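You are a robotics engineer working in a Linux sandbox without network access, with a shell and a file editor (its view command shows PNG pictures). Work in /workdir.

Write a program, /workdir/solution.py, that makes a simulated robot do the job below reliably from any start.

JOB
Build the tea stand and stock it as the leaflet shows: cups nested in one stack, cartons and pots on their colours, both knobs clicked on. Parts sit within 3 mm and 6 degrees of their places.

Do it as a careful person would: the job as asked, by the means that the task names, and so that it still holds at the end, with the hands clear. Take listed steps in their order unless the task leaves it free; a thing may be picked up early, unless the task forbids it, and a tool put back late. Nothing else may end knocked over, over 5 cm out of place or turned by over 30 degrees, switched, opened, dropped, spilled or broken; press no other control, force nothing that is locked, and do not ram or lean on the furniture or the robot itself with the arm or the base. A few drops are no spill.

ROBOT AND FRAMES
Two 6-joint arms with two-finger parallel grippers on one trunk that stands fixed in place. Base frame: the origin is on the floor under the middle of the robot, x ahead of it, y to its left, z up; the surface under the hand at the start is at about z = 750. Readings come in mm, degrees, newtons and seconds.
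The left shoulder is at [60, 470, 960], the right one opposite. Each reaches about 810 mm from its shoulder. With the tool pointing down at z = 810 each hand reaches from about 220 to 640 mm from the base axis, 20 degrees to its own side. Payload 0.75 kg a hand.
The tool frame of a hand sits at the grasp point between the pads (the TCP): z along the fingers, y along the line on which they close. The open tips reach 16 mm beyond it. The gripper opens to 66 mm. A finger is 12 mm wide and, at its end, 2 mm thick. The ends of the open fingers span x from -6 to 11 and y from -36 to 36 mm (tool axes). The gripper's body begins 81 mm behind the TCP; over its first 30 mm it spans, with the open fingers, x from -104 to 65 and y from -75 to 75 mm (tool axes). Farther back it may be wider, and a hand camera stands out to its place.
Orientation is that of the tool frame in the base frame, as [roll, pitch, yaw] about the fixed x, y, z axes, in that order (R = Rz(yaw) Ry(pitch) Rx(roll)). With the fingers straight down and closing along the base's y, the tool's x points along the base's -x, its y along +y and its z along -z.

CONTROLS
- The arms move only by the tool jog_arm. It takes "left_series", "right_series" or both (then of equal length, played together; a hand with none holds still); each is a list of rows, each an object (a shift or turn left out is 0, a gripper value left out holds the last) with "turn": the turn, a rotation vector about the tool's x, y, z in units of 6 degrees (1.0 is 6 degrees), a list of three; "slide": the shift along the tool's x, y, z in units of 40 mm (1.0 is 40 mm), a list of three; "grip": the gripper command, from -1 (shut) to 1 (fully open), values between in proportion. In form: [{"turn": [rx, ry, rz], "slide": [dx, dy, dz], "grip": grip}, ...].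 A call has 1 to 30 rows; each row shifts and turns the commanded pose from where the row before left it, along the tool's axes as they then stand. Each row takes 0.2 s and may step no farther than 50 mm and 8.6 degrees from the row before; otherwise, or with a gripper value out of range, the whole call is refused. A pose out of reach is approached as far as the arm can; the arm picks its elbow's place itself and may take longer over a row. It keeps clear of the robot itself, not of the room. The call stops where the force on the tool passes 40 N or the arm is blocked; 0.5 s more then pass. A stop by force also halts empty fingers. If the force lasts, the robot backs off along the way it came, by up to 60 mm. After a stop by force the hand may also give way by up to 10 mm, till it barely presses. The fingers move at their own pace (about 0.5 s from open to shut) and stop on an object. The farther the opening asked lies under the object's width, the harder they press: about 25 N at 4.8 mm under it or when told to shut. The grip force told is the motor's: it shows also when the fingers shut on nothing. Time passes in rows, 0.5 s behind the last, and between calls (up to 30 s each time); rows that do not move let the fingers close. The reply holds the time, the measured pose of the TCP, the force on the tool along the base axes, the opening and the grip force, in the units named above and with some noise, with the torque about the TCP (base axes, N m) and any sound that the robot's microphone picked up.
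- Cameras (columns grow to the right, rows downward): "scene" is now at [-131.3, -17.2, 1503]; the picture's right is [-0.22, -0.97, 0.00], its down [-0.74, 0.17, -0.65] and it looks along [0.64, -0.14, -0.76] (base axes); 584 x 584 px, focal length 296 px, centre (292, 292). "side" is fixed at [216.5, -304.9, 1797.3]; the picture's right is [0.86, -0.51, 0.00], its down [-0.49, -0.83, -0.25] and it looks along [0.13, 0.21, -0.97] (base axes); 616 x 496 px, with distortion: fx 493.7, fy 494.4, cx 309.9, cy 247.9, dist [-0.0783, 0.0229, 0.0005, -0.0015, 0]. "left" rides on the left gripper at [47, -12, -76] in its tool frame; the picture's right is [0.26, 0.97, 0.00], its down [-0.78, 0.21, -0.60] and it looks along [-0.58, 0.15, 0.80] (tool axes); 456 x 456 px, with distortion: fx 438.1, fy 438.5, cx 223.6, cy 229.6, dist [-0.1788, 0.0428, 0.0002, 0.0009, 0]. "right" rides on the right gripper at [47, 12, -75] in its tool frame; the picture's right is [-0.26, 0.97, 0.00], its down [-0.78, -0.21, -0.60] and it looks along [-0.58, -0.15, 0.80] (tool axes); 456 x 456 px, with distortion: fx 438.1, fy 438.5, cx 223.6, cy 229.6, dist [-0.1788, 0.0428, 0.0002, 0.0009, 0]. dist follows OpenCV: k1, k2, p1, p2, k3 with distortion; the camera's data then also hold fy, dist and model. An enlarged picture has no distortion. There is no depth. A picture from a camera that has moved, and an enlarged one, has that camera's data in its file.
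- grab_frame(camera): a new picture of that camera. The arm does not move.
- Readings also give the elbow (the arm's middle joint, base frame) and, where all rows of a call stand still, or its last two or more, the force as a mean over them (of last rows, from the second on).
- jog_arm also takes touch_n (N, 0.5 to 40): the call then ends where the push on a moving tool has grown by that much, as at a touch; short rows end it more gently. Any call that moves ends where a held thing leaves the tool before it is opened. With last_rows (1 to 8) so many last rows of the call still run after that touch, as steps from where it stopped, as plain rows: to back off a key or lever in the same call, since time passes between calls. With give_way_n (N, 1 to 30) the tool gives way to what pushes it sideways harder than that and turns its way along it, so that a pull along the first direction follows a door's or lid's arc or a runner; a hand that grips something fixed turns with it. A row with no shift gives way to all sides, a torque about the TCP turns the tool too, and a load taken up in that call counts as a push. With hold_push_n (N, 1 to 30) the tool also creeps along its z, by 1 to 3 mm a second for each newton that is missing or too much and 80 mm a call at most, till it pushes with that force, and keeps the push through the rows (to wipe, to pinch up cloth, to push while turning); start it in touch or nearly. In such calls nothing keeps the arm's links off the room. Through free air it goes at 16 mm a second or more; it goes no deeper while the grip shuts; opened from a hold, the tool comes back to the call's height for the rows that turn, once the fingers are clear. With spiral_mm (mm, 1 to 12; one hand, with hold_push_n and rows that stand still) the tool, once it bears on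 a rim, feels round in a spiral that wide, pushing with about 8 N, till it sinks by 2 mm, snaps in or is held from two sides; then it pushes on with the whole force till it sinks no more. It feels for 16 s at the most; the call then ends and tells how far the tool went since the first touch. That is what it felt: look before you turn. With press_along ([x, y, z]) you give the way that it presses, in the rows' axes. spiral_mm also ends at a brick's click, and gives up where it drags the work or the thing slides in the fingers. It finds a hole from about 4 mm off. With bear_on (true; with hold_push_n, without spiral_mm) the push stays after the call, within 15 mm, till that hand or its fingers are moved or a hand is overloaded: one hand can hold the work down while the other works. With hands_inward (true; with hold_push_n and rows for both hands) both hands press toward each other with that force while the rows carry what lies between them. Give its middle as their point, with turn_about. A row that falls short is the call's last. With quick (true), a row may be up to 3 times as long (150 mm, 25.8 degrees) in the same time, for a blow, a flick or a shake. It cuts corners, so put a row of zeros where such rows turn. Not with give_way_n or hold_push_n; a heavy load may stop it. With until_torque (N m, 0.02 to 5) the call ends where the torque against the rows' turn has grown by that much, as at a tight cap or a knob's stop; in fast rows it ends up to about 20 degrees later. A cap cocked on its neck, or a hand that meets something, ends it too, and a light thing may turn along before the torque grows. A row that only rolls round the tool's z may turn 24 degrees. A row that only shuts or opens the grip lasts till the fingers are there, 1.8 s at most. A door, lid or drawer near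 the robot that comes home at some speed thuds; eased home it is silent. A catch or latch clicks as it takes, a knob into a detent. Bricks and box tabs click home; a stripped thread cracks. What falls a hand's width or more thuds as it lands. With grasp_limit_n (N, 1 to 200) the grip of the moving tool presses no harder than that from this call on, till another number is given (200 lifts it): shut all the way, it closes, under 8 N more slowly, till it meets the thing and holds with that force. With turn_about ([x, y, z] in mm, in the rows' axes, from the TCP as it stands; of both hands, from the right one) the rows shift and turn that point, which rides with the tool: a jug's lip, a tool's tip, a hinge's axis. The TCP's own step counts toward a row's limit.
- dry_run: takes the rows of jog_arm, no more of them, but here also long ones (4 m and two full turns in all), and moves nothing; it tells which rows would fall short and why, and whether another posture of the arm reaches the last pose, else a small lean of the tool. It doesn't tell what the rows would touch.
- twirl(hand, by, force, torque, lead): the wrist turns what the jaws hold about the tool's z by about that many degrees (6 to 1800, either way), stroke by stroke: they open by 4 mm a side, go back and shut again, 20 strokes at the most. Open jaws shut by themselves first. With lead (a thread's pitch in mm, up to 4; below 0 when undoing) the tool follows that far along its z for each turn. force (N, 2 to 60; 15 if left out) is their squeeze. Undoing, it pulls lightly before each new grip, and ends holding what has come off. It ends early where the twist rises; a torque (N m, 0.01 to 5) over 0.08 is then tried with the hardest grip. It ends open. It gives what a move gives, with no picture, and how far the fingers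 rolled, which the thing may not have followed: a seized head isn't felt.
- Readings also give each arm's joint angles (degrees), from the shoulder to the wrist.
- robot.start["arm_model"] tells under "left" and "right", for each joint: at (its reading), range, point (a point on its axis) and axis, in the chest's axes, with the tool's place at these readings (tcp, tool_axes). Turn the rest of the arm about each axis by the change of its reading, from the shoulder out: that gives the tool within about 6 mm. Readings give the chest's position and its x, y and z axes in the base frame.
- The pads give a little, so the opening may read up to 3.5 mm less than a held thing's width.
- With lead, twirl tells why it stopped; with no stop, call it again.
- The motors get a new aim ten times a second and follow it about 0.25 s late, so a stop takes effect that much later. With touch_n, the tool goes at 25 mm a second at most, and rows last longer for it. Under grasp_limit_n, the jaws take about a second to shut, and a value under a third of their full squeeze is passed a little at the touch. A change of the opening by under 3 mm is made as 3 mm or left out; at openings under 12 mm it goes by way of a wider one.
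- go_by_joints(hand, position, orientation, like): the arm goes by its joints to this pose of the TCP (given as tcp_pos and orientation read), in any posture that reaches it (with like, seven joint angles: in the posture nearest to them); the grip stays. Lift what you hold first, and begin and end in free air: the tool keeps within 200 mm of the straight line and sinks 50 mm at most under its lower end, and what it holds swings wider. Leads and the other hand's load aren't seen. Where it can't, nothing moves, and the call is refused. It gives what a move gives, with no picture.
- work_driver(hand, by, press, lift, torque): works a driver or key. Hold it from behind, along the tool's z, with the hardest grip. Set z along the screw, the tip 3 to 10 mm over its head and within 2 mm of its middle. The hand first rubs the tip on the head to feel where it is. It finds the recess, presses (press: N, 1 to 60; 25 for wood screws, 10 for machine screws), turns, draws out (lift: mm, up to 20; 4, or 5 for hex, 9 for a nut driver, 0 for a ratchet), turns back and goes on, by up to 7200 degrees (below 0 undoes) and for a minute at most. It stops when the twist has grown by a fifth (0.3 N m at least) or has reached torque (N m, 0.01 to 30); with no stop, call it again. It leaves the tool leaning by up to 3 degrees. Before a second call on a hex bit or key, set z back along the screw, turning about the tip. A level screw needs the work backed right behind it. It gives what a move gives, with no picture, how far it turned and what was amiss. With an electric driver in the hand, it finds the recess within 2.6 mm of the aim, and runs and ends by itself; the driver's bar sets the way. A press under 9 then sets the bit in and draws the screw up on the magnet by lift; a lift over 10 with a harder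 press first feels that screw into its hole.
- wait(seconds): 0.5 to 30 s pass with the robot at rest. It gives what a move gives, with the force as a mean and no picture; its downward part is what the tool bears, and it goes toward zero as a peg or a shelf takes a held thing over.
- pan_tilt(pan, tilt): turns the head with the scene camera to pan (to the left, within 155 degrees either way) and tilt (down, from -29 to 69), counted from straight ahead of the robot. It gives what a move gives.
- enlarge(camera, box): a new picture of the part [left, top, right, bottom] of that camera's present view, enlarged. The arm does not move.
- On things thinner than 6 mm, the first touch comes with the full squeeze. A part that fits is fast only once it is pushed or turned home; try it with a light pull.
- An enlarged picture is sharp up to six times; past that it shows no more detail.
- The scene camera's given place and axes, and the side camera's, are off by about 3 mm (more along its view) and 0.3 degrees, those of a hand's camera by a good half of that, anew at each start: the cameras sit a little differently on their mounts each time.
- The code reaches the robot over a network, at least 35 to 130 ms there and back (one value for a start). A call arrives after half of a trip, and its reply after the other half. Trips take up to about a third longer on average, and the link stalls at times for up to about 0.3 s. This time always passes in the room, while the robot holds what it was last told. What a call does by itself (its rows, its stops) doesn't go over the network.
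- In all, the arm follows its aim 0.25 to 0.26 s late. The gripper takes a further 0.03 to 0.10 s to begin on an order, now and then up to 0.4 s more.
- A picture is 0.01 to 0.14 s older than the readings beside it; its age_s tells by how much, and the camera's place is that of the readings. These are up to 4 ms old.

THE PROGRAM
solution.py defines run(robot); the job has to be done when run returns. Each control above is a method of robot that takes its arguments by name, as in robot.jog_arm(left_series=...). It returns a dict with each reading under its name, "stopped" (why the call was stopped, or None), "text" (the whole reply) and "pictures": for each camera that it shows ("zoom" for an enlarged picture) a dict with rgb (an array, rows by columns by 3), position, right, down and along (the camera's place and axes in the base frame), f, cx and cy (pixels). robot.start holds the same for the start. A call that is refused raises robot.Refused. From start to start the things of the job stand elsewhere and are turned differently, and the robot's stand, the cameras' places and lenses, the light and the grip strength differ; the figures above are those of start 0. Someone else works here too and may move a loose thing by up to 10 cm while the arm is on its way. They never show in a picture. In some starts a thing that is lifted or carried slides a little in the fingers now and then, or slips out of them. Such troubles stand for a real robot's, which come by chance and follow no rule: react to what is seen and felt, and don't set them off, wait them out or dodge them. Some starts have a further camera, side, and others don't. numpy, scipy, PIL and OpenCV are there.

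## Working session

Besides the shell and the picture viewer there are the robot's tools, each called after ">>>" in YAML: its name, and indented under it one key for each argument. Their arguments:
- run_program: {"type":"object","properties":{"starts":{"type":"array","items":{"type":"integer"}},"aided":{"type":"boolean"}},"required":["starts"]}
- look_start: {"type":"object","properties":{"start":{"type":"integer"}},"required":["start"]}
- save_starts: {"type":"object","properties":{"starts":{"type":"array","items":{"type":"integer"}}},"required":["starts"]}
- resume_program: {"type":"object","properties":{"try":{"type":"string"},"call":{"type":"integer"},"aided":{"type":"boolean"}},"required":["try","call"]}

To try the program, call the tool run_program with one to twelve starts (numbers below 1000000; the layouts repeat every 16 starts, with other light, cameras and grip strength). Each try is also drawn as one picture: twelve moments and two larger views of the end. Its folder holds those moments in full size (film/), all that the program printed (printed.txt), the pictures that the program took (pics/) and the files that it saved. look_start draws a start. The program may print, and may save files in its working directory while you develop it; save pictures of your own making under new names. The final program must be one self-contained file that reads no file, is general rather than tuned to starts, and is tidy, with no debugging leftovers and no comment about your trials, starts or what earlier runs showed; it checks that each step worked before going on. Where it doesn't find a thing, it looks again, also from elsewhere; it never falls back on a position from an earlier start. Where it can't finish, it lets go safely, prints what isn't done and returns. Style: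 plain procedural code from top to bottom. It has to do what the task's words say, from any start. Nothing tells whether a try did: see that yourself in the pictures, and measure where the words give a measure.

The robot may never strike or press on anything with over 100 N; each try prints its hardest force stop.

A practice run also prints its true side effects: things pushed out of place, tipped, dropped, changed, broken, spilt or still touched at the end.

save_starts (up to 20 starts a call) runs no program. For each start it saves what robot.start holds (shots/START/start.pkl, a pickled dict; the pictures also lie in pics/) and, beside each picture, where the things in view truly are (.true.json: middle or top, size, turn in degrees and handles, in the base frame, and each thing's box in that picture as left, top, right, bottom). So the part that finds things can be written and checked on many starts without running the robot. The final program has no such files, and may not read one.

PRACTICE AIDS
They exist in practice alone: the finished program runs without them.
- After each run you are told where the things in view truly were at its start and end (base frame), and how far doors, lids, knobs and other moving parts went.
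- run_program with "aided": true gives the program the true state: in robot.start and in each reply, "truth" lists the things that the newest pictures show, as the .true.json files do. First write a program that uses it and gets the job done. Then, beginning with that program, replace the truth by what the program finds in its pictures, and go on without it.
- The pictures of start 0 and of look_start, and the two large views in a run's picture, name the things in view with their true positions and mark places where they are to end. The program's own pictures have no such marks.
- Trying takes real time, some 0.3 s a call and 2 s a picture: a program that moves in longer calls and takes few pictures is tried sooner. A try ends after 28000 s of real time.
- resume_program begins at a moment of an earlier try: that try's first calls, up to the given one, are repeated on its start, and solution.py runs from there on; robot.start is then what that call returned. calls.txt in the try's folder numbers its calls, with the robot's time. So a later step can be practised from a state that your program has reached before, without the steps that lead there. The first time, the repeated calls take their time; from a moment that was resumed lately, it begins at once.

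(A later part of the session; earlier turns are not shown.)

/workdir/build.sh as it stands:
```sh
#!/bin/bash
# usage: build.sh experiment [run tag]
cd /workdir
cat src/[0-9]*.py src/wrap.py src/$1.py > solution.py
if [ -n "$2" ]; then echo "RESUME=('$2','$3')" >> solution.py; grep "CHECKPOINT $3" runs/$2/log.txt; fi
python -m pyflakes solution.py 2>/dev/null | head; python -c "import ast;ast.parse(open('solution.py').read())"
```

>>> run_program:
  starts: [2,6,7,14,8,1,9,12]

```text
start 2: the program ran to its end; ended at 477 s after 392 calls; force stops 0; side effects: none; picture: runs/048_start2/film.png
truly, at the start (base frame, mm): stand base middle [481.0, -142.0, 768.0], turned -90.0 degrees; long wall middle [388.0, -142.0, 783.0], turned -90.0 degrees; long wall middle [335.0, -142.0, 783.0], turned -90.0 degrees; short divider middle [533.0, -347.0, 788.0], turned -90.0 degrees; short divider middle [533.0, -387.0, 788.0], turned -90.0 degrees; tall end panel middle [534.0, -427.0, 833.0], turned -90.0 degrees; tall end panel middle [534.0, -467.0, 833.0], turned -90.0 degrees; top rail middle [584.0, -141.0, 776.0], turned -90.0 degrees; small tea cup middle [319.0, 178.0, 786.0], turned 171.0 degrees; small tea cup middle [450.0, 200.0, 786.0], turned 152.0 degrees; small tea cup middle [542.0, 196.0, 786.0], turned 6.0 degrees; small tea cup middle [345.0, 80.0, 786.0], turned -90.0 degrees; small tea cup middle [440.0, 80.0, 786.0], turned -90.0 degrees; tea carton middle [336.0, -462.0, 794.0], turned 58.0 degrees; tea carton middle [350.0, -526.0, 789.0], turned -91.0 degrees; tea carton middle [411.0, -347.0, 794.0], turned -90.0 degrees
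truly, at the end (base frame, mm): stand base middle [481.0, -142.0, 768.0], turned -90.0 degrees; long wall middle [388.0, -142.0, 783.0], turned -90.0 degrees; long wall middle [335.0, -142.0, 783.0], turned -90.0 degrees; short divider middle [533.0, -347.0, 788.0], turned -90.0 degrees; short divider middle [533.0, -387.0, 788.0], turned -90.0 degrees; tall end panel middle [534.0, -427.0, 833.0], turned -90.0 degrees; tall end panel middle [534.0, -467.0, 833.0], turned -90.0 degrees; top rail middle [584.0, -141.0, 776.0], turned -90.0 degrees; small tea cup middle [482.0, -51.0, 830.0], turned 18.0 degrees; small tea cup middle [482.0, -51.0, 843.0], turned 18.0 degrees; small tea cup middle [482.0, -51.0, 856.0], turned 36.0 degrees; small tea cup middle [482.0, -51.0, 804.0], turned -72.0 degrees; small tea cup middle [482.0, -51.0, 817.0], turned -54.0 degrees; tea carton middle [336.0, -462.0, 794.0], turned 58.0 degrees; tea carton middle [350.0, -526.0, 789.0], turned -91.0 degrees; tea carton middle [411.0, -347.0, 794.0], turned -90.0 degrees

start 6: the program ran to its end; ended at 365 s after 358 calls; force stops 0; side effects: none; picture: runs/048_start6/film.png
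truly, at the start (base frame, mm): stand base middle [479.0, -45.0, 768.0], turned -91.0 degrees; long wall middle [386.0, -44.0, 783.0], turned -91.0 degrees; long wall middle [333.0, -44.0, 783.0], turned -91.0 degrees; short divider middle [528.0, -251.0, 788.0], turned -91.0 degrees; short divider middle [528.0, -291.0, 788.0], turned -91.0 degrees; tall end panel middle [528.0, -331.0, 833.0], turned -91.0 degrees; tall end panel middle [527.0, -371.0, 833.0], turned -91.0 degrees; top rail middle [582.0, -46.0, 776.0], turned -91.0 degrees; small tea cup middle [352.0, 271.0, 786.0], turned -91.0 degrees; small tea cup middle [452.0, 270.0, 786.0], turned -91.0 degrees; small tea cup middle [552.0, 269.0, 786.0], turned -91.0 degrees; small tea cup middle [346.0, 178.0, 786.0], turned -91.0 degrees; small tea cup middle [441.0, 177.0, 786.0], turned -91.0 degrees; tea carton middle [304.0, -60.0, 794.0], turned 178.0 degrees; tea carton middle [405.0, -370.0, 794.0], turned -91.0 degrees; tea carton middle [423.0, -247.0, 794.0], turned 83.0 degrees
truly, at the end (base frame, mm): stand base middle [479.0, -45.0, 768.0], turned -91.0 degrees; long wall middle [386.0, -44.0, 783.0], turned -91.0 degrees; long wall middle [333.0, -44.0, 783.0], turned -91.0 degrees; short divider middle [528.0, -251.0, 788.0], turned -91.0 degrees; short divider middle [528.0, -291.0, 788.0], turned -91.0 degrees; tall end panel middle [528.0, -331.0, 833.0], turned -91.0 degrees; tall end panel middle [527.0, -371.0, 833.0], turned -91.0 degrees; top rail middle [582.0, -46.0, 776.0], turned -91.0 degrees; small tea cup middle [481.0, 44.0, 856.0], turned -56.0 degrees; small tea cup middle [481.0, 44.0, 830.0], turned -38.0 degrees; small tea cup middle [481.0, 44.0, 804.0],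 turned -74.0 degrees; small tea cup middle [481.0, 44.0, 817.0], turned -146.0 degrees; small tea cup middle [481.0, 44.0, 843.0], turned -164.0 degrees; tea carton middle [304.0, -60.0, 794.0], turned 178.0 degrees; tea carton middle [405.0, -370.0, 794.0], turned -91.0 degrees; tea carton middle [423.0, -247.0, 794.0], turned 83.0 degrees

start 7: the program ran to its end; ended at 365 s after 355 calls; force stops 0; side effects: none; picture: runs/048_start7/film.png
truly, at the start (base frame, mm): stand base middle [484.0, -40.0, 768.0], turned -90.0 degrees; long wall middle [391.0, -40.0, 783.0], turned -90.0 degrees; long wall middle [338.0, -40.0, 783.0], turned -90.0 degrees; short divider middle [535.0, -245.0, 788.0], turned -90.0 degrees; short divider middle [535.0, -285.0, 788.0], turned -90.0 degrees; tall end panel middle [535.0, -325.0, 833.0], turned -90.0 degrees; tall end panel middle [535.0, -365.0, 833.0], turned -90.0 degrees; top rail middle [587.0, -40.0, 776.0], turned -90.0 degrees; small tea cup middle [376.0, 288.0, 786.0], turned 56.0 degrees; small tea cup middle [475.0, 276.0, 786.0], turned 80.0 degrees; small tea cup middle [571.0, 280.0, 786.0], turned 129.0 degrees; small tea cup middle [323.0, 154.0, 786.0], turned 1.0 degrees; small tea cup middle [443.0, 182.0, 786.0], turned -90.0 degrees; tea carton middle [413.0, -305.0, 794.0], turned -90.0 degrees; tea carton middle [413.0, -365.0, 794.0], turned -90.0 degrees; tea carton middle [413.0, -245.0, 794.0], turned -90.0 degrees
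truly, at the end (base frame, mm): stand base middle [484.0, -40.0, 768.0], turned -90.0 degrees; long wall middle [391.0, -40.0, 783.0], turned -90.0 degrees; long wall middle [338.0, -40.0, 783.0], turned -90.0 degrees; short divider middle [535.0, -245.0, 788.0], turned -90.0 degrees; short divider middle [535.0, -285.0, 788.0], turned -90.0 degrees; tall end panel middle [535.0, -325.0, 833.0], turned -90.0 degrees; tall end panel middle [535.0, -365.0, 833.0], turned -90.0 degrees; top rail middle [587.0, -40.0, 776.0], turned -90.0 degrees; small tea cup middle [484.0, 50.0, 856.0], turned -37.0 degrees; small tea cup middle [484.0, 50.0, 830.0], turned -1.0 degrees; small tea cup middle [484.0, 50.0, 804.0], turned 143.0 degrees; small tea cup middle [484.0, 50.0, 843.0], turned -55.0 degrees; small tea cup middle [484.0, 50.0, 817.0], turned -145.0 degrees; tea carton middle [413.0, -305.0, 794.0], turned -90.0 degrees; tea carton middle [413.0, -365.0, 794.0], turned -90.0 degrees; tea carton middle [413.0, -245.0, 794.0], turned -90.0 degrees

start 14: the program ran to its end; ended at 371 s after 360 calls; force stops 0; side effects: none; picture: runs/048_start14/film.png
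truly, at the start (base frame, mm): stand base middle [465.0, -92.0, 768.0], turned -91.0 degrees; long wall middle [372.0, -90.0, 783.0], turned -91.0 degrees; long wall middle [319.0, -90.0, 783.0], turned -91.0 degrees; short divider middle [513.0, -297.0, 788.0], turned -91.0 degrees; short divider middle [512.0, -337.0, 788.0], turned -91.0 degrees; tall end panel middle [511.0, -377.0, 833.0], turned -91.0 degrees; tall end panel middle [511.0, -417.0, 833.0], turned -91.0 degrees; top rail middle [568.0, -93.0, 776.0], turned -91.0 degrees; small tea cup middle [338.0, 225.0, 786.0], turned -91.0 degrees; small tea cup middle [438.0, 224.0, 786.0], turned -91.0 degrees; small tea cup middle [538.0, 222.0, 786.0], turned -91.0 degrees; small tea cup middle [332.0, 132.0, 786.0], turned -91.0 degrees; small tea cup middle [427.0, 131.0, 786.0], turned -91.0 degrees; tea carton middle [390.0, -356.0, 794.0], turned -91.0 degrees; tea carton middle [414.0, -423.0, 794.0], turned -168.0 degrees; tea carton middle [391.0, -296.0, 794.0], turned -91.0 degrees
truly, at the end (base frame, mm): stand base middle [465.0, -92.0, 768.0], turned -91.0 degrees; long wall middle [372.0, -90.0, 783.0], turned -91.0 degrees; long wall middle [319.0, -90.0, 783.0], turned -91.0 degrees; short divider middle [513.0, -297.0, 788.0], turned -91.0 degrees; short divider middle [512.0, -337.0, 788.0], turned -91.0 degrees; tall end panel middle [511.0, -377.0, 833.0], turned -91.0 degrees; tall end panel middle [511.0, -417.0, 833.0], turned -91.0 degrees; top rail middle [568.0, -93.0, 776.0], turned -91.0 degrees; small tea cup middle [466.0, -2.0, 858.0], turned 16.0 degrees; small tea cup middle [466.0, -2.0, 817.0], turned -148.0 degrees; small tea cup middle [466.0, -2.0, 804.0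], turned -166.0 degrees; small tea cup middle [466.0, -2.0, 844.0], turned 140.0 degrees; small tea cup middle [466.0, -2.0, 830.0], turned -58.0 degrees; tea carton middle [390.0, -356.0, 794.0], turned -91.0 degrees; tea carton middle [414.0, -423.0, 794.0], turned -168.0 degrees; tea carton middle [391.0, -296.0, 794.0], turned -91.0 degrees

start 8: the program ran to its end; ended at 356 s after 344 calls; force stops 0; side effects: none; picture: runs/048_start8/film.png
truly, at the start (base frame, mm): stand base middle [463.0, 42.0, 768.0], turned -90.0 degrees; long wall middle [370.0, 42.0, 783.0], turned -90.0 degrees; long wall middle [317.0, 43.0, 783.0], turned -90.0 degrees; short divider middle [513.0, -163.0, 788.0], turned -90.0 degrees; short divider middle [513.0, -203.0, 788.0], turned -90.0 degrees; tall end panel middle [513.0, -243.0, 833.0], turned -90.0 degrees; tall end panel middle [513.0, -283.0, 833.0], turned -90.0 degrees; top rail middle [566.0, 41.0, 776.0], turned -90.0 degrees; small tea cup middle [356.0, 384.0, 786.0], turned -61.0 degrees; small tea cup middle [453.0, 343.0, 786.0], turned 81.0 degrees; small tea cup middle [552.0, 336.0, 786.0], turned -87.0 degrees; small tea cup middle [328.0, 265.0, 786.0], turned -90.0 degrees; small tea cup middle [423.0, 264.0, 786.0], turned -90.0 degrees; tea carton middle [391.0, -223.0, 794.0], turned -90.0 degrees; tea carton middle [388.0, -305.0, 794.0], turned -108.0 degrees; tea carton middle [363.0, -153.0, 794.0], turned -167.0 degrees
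truly, at the end (base frame, mm): stand base middle [463.0, 42.0, 768.0], turned -90.0 degrees; long wall middle [370.0, 42.0, 783.0], turned -90.0 degrees; long wall middle [317.0, 43.0, 783.0], turned -90.0 degrees; short divider middle [513.0, -163.0, 788.0], turned -90.0 degrees; short divider middle [513.0, -203.0, 788.0], turned -90.0 degrees; tall end panel middle [513.0, -243.0, 833.0], turned -90.0 degrees; tall end panel middle [513.0, -283.0, 833.0], turned -90.0 degrees; top rail middle [566.0, 41.0, 776.0], turned -90.0 degrees; small tea cup middle [464.0, 131.0, 857.0], turned -91.0 degrees; small tea cup middle [464.0, 131.0, 817.0], turned 53.0 degrees; small tea cup middle [464.0, 131.0, 804.0], turned -127.0 degrees; small tea cup middle [464.0, 131.0, 844.0], turned -109.0 degrees; small tea cup middle [464.0, 131.0, 830.0], turned -127.0 degrees; tea carton middle [391.0, -223.0, 794.0], turned -90.0 degrees; tea carton middle [388.0, -305.0, 794.0], turned -108.0 degrees; tea carton middle [363.0, -153.0, 794.0], turned -167.0 degrees

start 1: the program ran to its end; ended at 374 s after 361 calls; force stops 0; side effects: none; picture: runs/048_start1/film.png
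truly, at the start (base frame, mm): stand base middle [566.0, -49.0, 768.0], turned -89.0 degrees; long wall middle [473.0, -50.0, 783.0], turned -89.0 degrees; long wall middle [420.0, -51.0, 783.0], turned -89.0 degrees; short divider middle [620.0, -253.0, 788.0], turned -89.0 degrees; short divider middle [620.0, -293.0, 788.0], turned -89.0 degrees; tall end panel middle [620.0, -333.0, 833.0], turned -89.0 degrees; tall end panel middle [621.0, -373.0, 833.0], turned -89.0 degrees; top rail middle [669.0, -48.0, 776.0], turned -89.0 degrees; small tea cup middle [432.0, 265.0, 786.0], turned -89.0 degrees; small tea cup middle [534.0, 293.0, 786.0], turned -93.0 degrees; small tea cup middle [653.0, 290.0, 786.0], turned 34.0 degrees; small tea cup middle [428.0, 172.0, 786.0], turned -89.0 degrees; small tea cup middle [523.0, 173.0, 786.0], turned -89.0 degrees; tea carton middle [513.0, -317.0, 794.0], turned -26.0 degrees; tea carton middle [499.0, -375.0, 794.0], turned -89.0 degrees; tea carton middle [498.0, -255.0, 794.0], turned -89.0 degrees
truly, at the end (base frame, mm): stand base middle [566.0, -49.0, 768.0], turned -89.0 degrees; long wall middle [473.0, -50.0, 783.0], turned -89.0 degrees; long wall middle [420.0, -51.0, 783.0], turned -89.0 degrees; short divider middle [620.0, -253.0, 788.0], turned -89.0 degrees; short divider middle [620.0, -293.0, 788.0], turned -89.0 degrees; tall end panel middle [620.0, -333.0, 833.0], turned -89.0 degrees; tall end panel middle [621.0, -373.0, 833.0], turned -89.0 degrees; top rail middle [669.0, -48.0, 776.0], turned -89.0 degrees; small tea cup middle [566.0, 41.0, 831.0], turned 36.0 degrees; small tea cup middle [566.0, 41.0, 844.0], turned 162.0 degrees; small tea cup middle [566.0, 41.0, 804.0],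 turned -17.0 degrees; small tea cup middle [566.0, 41.0, 817.0], turned 145.0 degrees; small tea cup middle [566.0, 41.0, 857.0], turned -18.0 degrees; tea carton middle [513.0, -317.0, 794.0], turned -26.0 degrees; tea carton middle [499.0, -375.0, 794.0], turned -89.0 degrees; tea carton middle [498.0, -255.0, 794.0], turned -89.0 degrees

start 9: the program ran to its end; ended at 401 s after 399 calls; force stops 0; side effects: none; picture: runs/048_start9/film.png
truly, at the start (base frame, mm): stand base middle [484.0, 38.0, 768.0], turned -90.0 degrees; long wall middle [391.0, 37.0, 783.0], turned -90.0 degrees; long wall middle [338.0, 37.0, 783.0], turned -90.0 degrees; short divider middle [535.0, -167.0, 788.0], turned -90.0 degrees; short divider middle [535.0, -207.0, 788.0], turned -90.0 degrees; tall end panel middle [535.0, -247.0, 833.0], turned -90.0 degrees; tall end panel middle [535.0, -287.0, 833.0], turned -90.0 degrees; top rail middle [587.0, 38.0, 776.0], turned -90.0 degrees; small tea cup middle [328.0, 368.0, 786.0], turned 17.0 degrees; small tea cup middle [453.0, 353.0, 786.0], turned -90.0 degrees; small tea cup middle [553.0, 353.0, 786.0], turned -90.0 degrees; small tea cup middle [348.0, 259.0, 786.0], turned -90.0 degrees; small tea cup middle [443.0, 260.0, 786.0], turned -90.0 degrees; tea carton middle [413.0, -228.0, 794.0], turned -90.0 degrees; tea carton middle [413.0, -288.0, 794.0], turned -90.0 degrees; tea carton middle [434.0, -172.0, 794.0], turned -72.0 degrees
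truly, at the end (base frame, mm): stand base middle [484.0, 38.0, 768.0], turned -90.0 degrees; long wall middle [391.0, 37.0, 783.0], turned -90.0 degrees; long wall middle [338.0, 37.0, 783.0], turned -90.0 degrees; short divider middle [535.0, -167.0, 788.0], turned -90.0 degrees; short divider middle [535.0, -207.0, 788.0], turned -90.0 degrees; tall end panel middle [535.0, -247.0, 833.0], turned -90.0 degrees; tall end panel middle [535.0, -287.0, 833.0], turned -90.0 degrees; top rail middle [587.0, 38.0, 776.0], turned -90.0 degrees; small tea cup middle [484.0, 127.0, 860.0], turned -19.0 degrees; small tea cup middle [484.0, 127.0, 817.0], turned -126.0 degrees; small tea cup middle [484.0, 127.0, 804.0], turned -126.0 degrees; small tea cup middle [484.0, 127.0, 845.0], turned -104.0 degrees; small tea cup middle [484.0, 127.0, 830.0], turned -108.0 degrees; tea carton middle [413.0, -228.0, 794.0], turned -90.0 degrees; tea carton middle [413.0, -288.0, 794.0], turned -90.0 degrees; tea carton middle [434.0, -173.0, 794.0], turned -72.0 degrees

start 12: the program ran to its end; ended at 188 s after 125 calls; force stops 0; side effects: none; picture: runs/048_start12/film.png
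truly, at the start (base frame, mm): stand base middle [533.0, -56.0, 768.0], turned 91.0 degrees; long wall middle [441.0, -40.0, 783.0], turned -90.0 degrees; long wall middle [388.0, -40.0, 783.0], turned -90.0 degrees; short divider middle [585.0, -245.0, 788.0], turned -90.0 degrees; short divider middle [585.0, -285.0, 788.0], turned -90.0 degrees; tall end panel middle [585.0, -325.0, 833.0], turned -90.0 degrees; tall end panel middle [585.0, -365.0, 833.0], turned -90.0 degrees; top rail middle [637.0, -40.0, 776.0], turned -90.0 degrees; small tea cup middle [383.0, 273.0, 786.0], turned 52.0 degrees; small tea cup middle [519.0, 282.0, 786.0], turned -166.0 degrees; small tea cup middle [618.0, 263.0, 786.0], turned -81.0 degrees; small tea cup middle [389.0, 174.0, 786.0], turned 5.0 degrees; small tea cup middle [481.0, 162.0, 786.0], turned 16.0 degrees; tea carton middle [326.0, -68.0, 789.0], turned -5.0 degrees; tea carton middle [469.0, -301.0, 794.0], turned -118.0 degrees; tea carton middle [463.0, -245.0, 794.0], turned -90.0 degrees
truly, at the end (base frame, mm): stand base middle [533.0, -56.0, 768.0], turned 91.0 degrees; long wall middle [441.0, -40.0, 783.0], turned -90.0 degrees; long wall middle [388.0, -40.0, 783.0], turned -90.0 degrees; short divider middle [585.0, -245.0, 788.0], turned -90.0 degrees; short divider middle [585.0, -285.0, 788.0], turned -90.0 degrees; tall end panel middle [585.0, -325.0, 833.0], turned -90.0 degrees; tall end panel middle [585.0, -365.0, 833.0], turned -90.0 degrees; top rail middle [637.0, -40.0, 776.0], turned -90.0 degrees; small tea cup middle [383.0, 273.0, 786.0], turned 52.0 degrees; small tea cup middle [519.0, 282.0, 786.0], turned -166.0 degrees; small tea cup middle [618.0, 263.0, 786.0],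 turned -81.0 degrees; small tea cup middle [535.0, -147.0, 804.0], turned -83.0 degrees; small tea cup middle [481.0, 162.0, 786.0], turned 17.0 degrees; tea carton middle [326.0, -68.0, 789.0], turned -5.0 degrees; tea carton middle [469.0, -301.0, 794.0], turned -118.0 degrees; tea carton middle [463.0, -245.0, 794.0], turned -90.0 degrees
```

```bash
cd /workdir; . tmp/fn.sh; brief 048_start12 60 200 200 | tail -50; for k in 2 6 7 14 8 1 9; do echo == $k; grep -E 'LOGO|yaw after|AFTER|PLAN' runs/048_start$k/log.txt | sed -e 's/ t[0-9]* c[0-9]*\]/]/' -e 's/  */ /g' | awk '/PLAN/{printf "%s %s %s | ", $1,$6,$8} /LOGO/{printf "%s %s | ",$3,$5} /yaw after/{printf "%s |",$4} /AFTER/{$1="";$2="";print}'; done
```

```text
[94] lower 17.0 True [0.39 0. 15.48 0.05 0. -0.09]
[97] look 20 s0.94 l0.90 r0.96 corr 0.5 slip [-0.1 -0. 0.1 0. -0. -0. ] 0.72[13, 71, 63] at [0.08 -0.26 15.15 0.07 0.08 -0.06] 
[101] lower 10.5 True [-0.26 0.08 9.49 0.14 0.2 -0. ]
[105] lower 3.5 True [-0.51 -0.98 1.41 -0.18 0.29 -0.04]
[109] lower -1.0 True [0.98 0.06 -0.51 -0.09 0.1 0.23]
[109] ENTER (0, 0) [0.98 0.06 -0.51 -0.09 0.1 0.23]
[113] look 21 s0.95 l0.91 r0.97 corr 0.6 slip [-0.2 0. 0.1 -0.2 0.1 -0.1] 0.84[4, 61, 52] at [1.14 -0.37 -0.29 -0.25 0.11 0.16] 
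[113] SEAT True
[113] release [1.14 -0.37 -0.29 -0.25 0.11 0.16]
[119] look 22 s0.95 l0.92 r0.98 corr 0.3 
[119] AFTER True [0.68 -0.29 -0. -0.04 0.34 -0. ]
[119] CARRY True
[119] FILL 0 cup True
[119] relay None
[119] relay None
[119] relay None
[119] relay None
[119] PLAN cup None
[119] relay None
[119] relay None
[119] relay None
[119] relay None
[119] PLAN cup None
[119] relay None
[119] relay None
[119] relay None
[119] relay None
[119] PLAN cup None
[119] relay None
[119] relay None
[119] relay None
[119] relay None
[119] PLAN cup None
[119] relay None
[119] relay None
[119] relay None
[119] relay None
[119] PLAN cup None
[119] relay None
[119] relay None
[119] relay None
[119] relay None
[119] PLAN cup None
[119] relay None
[119] relay None
[119] relay None
[119] relay None
[119] PLAN cup None
[119] FILL 1 cup False
[125] look 23 r0.98 corr 0.3 
== 2
[53] right 0.1 | 90 91 | 108 |  True [ 0.65 0.64 -0.09 0.05 0.42 -0. ]
[120] right 1.4 | 55 93 | 161 |  True [-0.28 0.49 0.38 0.28 0.35 -0. ]
[176] left 1.4 | 44 172 | -116 |  True [ 0.54 -0.13 0.42 -0.51 -0.43 -0. ]
[238] left 1.6 | 45 155 | -117 |  True [ 0.68 -0.29 0.61 -0.49 -0.54 -0. ]
[295] left 1.8 | [332] left 1.7 | 128 3 | 178 |  True [0.21 0.52 1.13 0.45 0.13 0.02]
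== 6
[50] left 0.0 | 108 88 | 90 |  True [-0.17 -0.74 0.64 -0.68 0.2 -0. ]
[116] left 0.5 | 145 91 | -19 |  True [ 0.23 -0.19 -0. -0.54 0.07 0.01]
[174] left 0.6 | 109 90 | 125 |  True [-0.53 0.3 1.32 0.02 0.56 0.02]
[231] left 0.6 | 146 92 | -38 |  True [ 0.24 0.86 -0. -0.69 -0.07 0. ]
[295] left 0.7 | 108 89 | 108 |  True [-0.63 -0.21 0.99 0.05 0.38 0.02]
== 7
[55] left 0.0 | 149 130 | 85 |  True [-0.02 -0.31 0.08 0. 0.41 -0.01]
[121] left 0.5 | 145 92 | -19 |  True [ 0.02 -0.43 0.39 -0.57 0.09 0.01]
[177] left 0.5 | 118 82 | -28 |  True [-0.27 -0.27 0.47 -0.13 0.51 -0. ]
[234] left 0.6 | 75 3 | -39 |  True [-0.11 -0.66 0.87 -0.59 0.05 0.01]
[293] left 0.7 | 92 55 | -38 |  True [-0.24 -0.71 0.21 -0.55 0.33 0. ]
== 14
[53] left 0.1 | 126 89 | -18 |  True [ 0.29 -1.19 0.23 1.28 -0.11 -0.01]
[116] left 0.7 | 127 91 | -1 |  True [ 0.67 0.84 0.36 -0.7 0.11 0.01]
[177] left 0.9 | 131 94 | 85 |  True [-0.38 -0. 0.84 -0.03 0.48 0.01]
[234] left 1.0 | 145 91 | -91 |  True [ 0.15 -0.24 0.13 -0.76 -0.02 -0.01]
[293] left 1.1 | 126 89 | 162 |  True [ 0.7 0.6 1.57 0.55 -0.31 0.01]
== 8
[54] left 0.0 | 93 91 | 51 |  True [ 0.6 -0.63 -0.18 -0.33 0.31 0.01]
[115] left 0.5 | 82 80 | 62 |  True [-0.37 -0.35 0.76 -0.1 0.46 0.01]
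[173] left 0.5 | 108 88 | 36 |  True [-0.34 -0.18 0.29 -0.38 0.58 0.01]
[228] left 0.5 | 108 88 | 54 |  True [-0.44 -0.55 1.12 -0.4 0.38 0.02]
[284] left 0.5 | 124 122 | 56 |  True [-0.27 -0.31 0.78 -0.3 0.38 0.01]
== 1
[55] left 0.3 | 53 37 | 19 |  True [ 0.47 0.1 0.27 -0.52 -0.12 -0. ]
[119] left 1.4 | 144 92 | -90 |  True [ 0.61 -0.38 0.55 -0.35 -0.39 0. ]
[181] left 1.4 | 109 91 | -163 |  True [ 0.32 -0.12 0.72 -0.17 -0.2 -0. ]
[240] left 1.4 | 159 88 | -87 |  True [ 0.23 -0.51 0.48 -0.39 0.02 -0.01]
[302] left 1.4 | 54 90 | -162 |  True [ 0.36 0.29 0.68 0.48 -0.19 0.02]
== 9
[52] left 0.0 | 91 91 | 53 |  True [ 0.79 -0.36 0.06 -0.46 0.34 0.01]
[123] left 0.5 | 90 89 | 54 |  True [-0.5 -0.28 0.08 -0.47 0.4 0.02]
[181] left 0.5 | 109 89 | 53 |  True [-0.44 -0.45 0.37 -0.4 0.48 0.02]
[237] left 0.5 | [281] left 0.5 | 110 91 | 52 |  True [-0.26 -0.71 2.06 -0.59 0.42 0.03]
[336] left 0.5 | 17 17 | 55 |  True [-0.42 -0.49 2.3 -0.55 0.47 0.02]
```

```bash
cd /workdir; export OMP_NUM_THREADS=1 OPENBLAS_NUM_THREADS=1; cat tmp/t_plan.py; time python tmp/t_plan.py 12
```

```text
exec(open('/workdir/dev.py').read())
import json
def world(k):
    start=pickle.load(open('shots/%d/start.pkl'%k,'rb'))
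    STATE.clear(); STATE['covariance']=np.zeros((0,0)); STATE['snaps']=0; FRAMES.clear(); ARMS.clear(); THINGS.clear()
    for h in ('left','right'): set_up_arm(start,h)
    note_reply(start); set_up_things(); STATE['floor']=TABLE_Z
    d=json.load(open(glob.glob('shots/%d/pics/*scene.true.json'%k)[0]))['things']
    rail=[x for x in d if 'rail' in x['name']][0]
    tray=flat(*rail['centre'][:2],755,rail['yaw'])@pose((0,-103,0)); THINGS['tray'].update(T=tray,known=True)
    def st(n,T): THINGS[n].update(T=inverse(tray)@T,known=True)
    for n,_,h in PARTS:
        if h is not None: st(n,tray@h)
    b=[x for x in d if 'base' in x['name']][0]; st('base',flat(*b['centre'][:2],755,b['yaw']))
    for i,x in enumerate([x for x in d if 'cup' in x['name']]): st('cup %d'%(i+1),flat(*(np.array(x['centre'])-[0,0,31])))
    for n,x in zip(CARTONS,[x for x in d if 'carton' in x['name']]): st(n+' carton',flat(*(np.array(x['centre'])-[0,0,39]),x['yaw']+90))
    for n,p in (('white pot',(277,-138.5)),('black pot',(215.8,-148.8)),('knob 1',(-195.8,71)),('knob 2',(-236,110))):
        T=tray@flat(*p,0)
        if height_over(relief(),apply(T,skin(THINGS[n]['shape'])))[0]>-1: st(n,T)
def desc(p):
    G=p['grasp']['T']; z=G[:3,2]
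    return '%s%.1f@%s/%d'%(p['arm']['name'][0],p['cost'],','.join('%d'%round(v) for v in apply(G,PAD)[[0,2]]),np.degrees(np.arccos(-z[2])).round())
def play(p):
    th=p['thing']; th['T']=inverse(where(th['on']))@p['end']
    return ('R'+desc(p)+str(th['T'][:2,3].round().astype(int)) if p['place']['on'] is THINGS['tray'] else desc(p))
if __name__=='__main__':
  for k in map(int,sys.argv[1:]):
    world(k); t0=time.process_time(); out=[]; places=list_places()
    rail=THINGS['rail']; p=relay(rail,*sites_for(rail,where(places[-3]))); out.append('park:'+(play(p) if p else 'NONE'))
    for place in places:
        txt=place['kind'][:4]+':'
        if not any(t['kind']==place['kind'] and not t['done'] for t in known_things()): continue
        for _ in range(3):
            p=choose(place)
            if p is None: txt+='NONE'; break
            txt+=play(p)
            if p['place'] is place: p['thing']['done']=True; break
        out.append(txt)
    print(k,round(time.process_time()-t0),' '.join(out),flush=True)
12 13 park:Rr10.6@-55,7/31[450 120] wall:r1.6@-68,42/30 wall:r0.3@0,42/15 divi:r2.6@-32,57/30 divi:r4.2@-32,57/30 yell:r2.4@0,69/38 red:r1.5@0,69/38 gree:r2.7@0,69/30 blac:r1.5@0,63/45 whit:Rr5.5@0,56/0[   0 -120]l3.5@0,63/45 cup:r2.1@0,58/45 cup:Rl2.5@0,58/7[ -45 -120]r0.5@0,58/7 cup:Rl2.5@0,58/7[ -45 -120]r0.5@0,58/7 cup:Rl2.6@0,58/7[ -45 -120]r0.5@0,58/7 cup:Rl2.5@0,58/7[ -45 -120]r0.5@0,58/7 pane:Rr2.7@-12,116/30[-110 -146]l0.3@0,118/30 pane:r0.3@0,118/8 rail:r2.2@20,10/38 knob:Rl4.4@0,13/23[ -45 -120]r1.0@0,13/15 knob:l1.5@0,13/30
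real	0m13.804s
user	0m13.207s
sys	0m0.544s
```

```bash
cd /workdir; export OMP_NUM_THREADS=1 OPENBLAS_NUM_THREADS=1; (python tmp/t_plan.py 0 1 2 3 4 5 6 7 > tmp/pa.txt &  python tmp/t_plan.py 8 9 10 11 13 14 15 > tmp/pb.txt; wait); cat tmp/pa.txt tmp/pb.txt | grep -c NONE; cat tmp/pa.txt tmp/pb.txt | awk '{printf "%s: ",$1; for(i=3;i<=NF;i++){ if (match($i,/[rl][0-9]+\.[0-9]@/)) { c=substr($i,RSTART+1,RLENGTH-2)+0; if(c>5) printf "%s ",$i } }; print ""}'; ./build.sh e8; df -h . | tail -1; du -sh runs
```

```text
0
0: divi:r5.3@-45,57/15 
1: park:Rr18.0@-110,7/31[450 wall:r7.1@-68,42/45 gree:Rr5.3@0,63/15[ 
2: 
3: park:Rl7.8@40,8/32[-450 
4: park:Rl12.6@70,7/37[-450 gree:Rr5.5@-14,63/8[ yell:Rr5.7@0,63/0[ 
5: park:Rr6.3@20,8/19[495 
6: park:Rr6.8@-20,7/31[495 
7: park:Rr7.0@-20,7/31[495 
8: park:Rl6.5@40,10/38[-495 
9: park:Rl7.0@-20,7/31[-495 
10: park:Rr7.5@40,7/26[450 
11: park:Rl6.8@0,7/31[-495 gree:r5.6@0,69/60 
13: park:Rr10.9@-70,7/31[450 
14: park:Rr5.1@20,10/30[495 
15: park:Rl11.9@70,7/31[-495 gree:r5.8@0,73/45 
/dev/vda        252G   17G   65G  21% /
16G	runs
```

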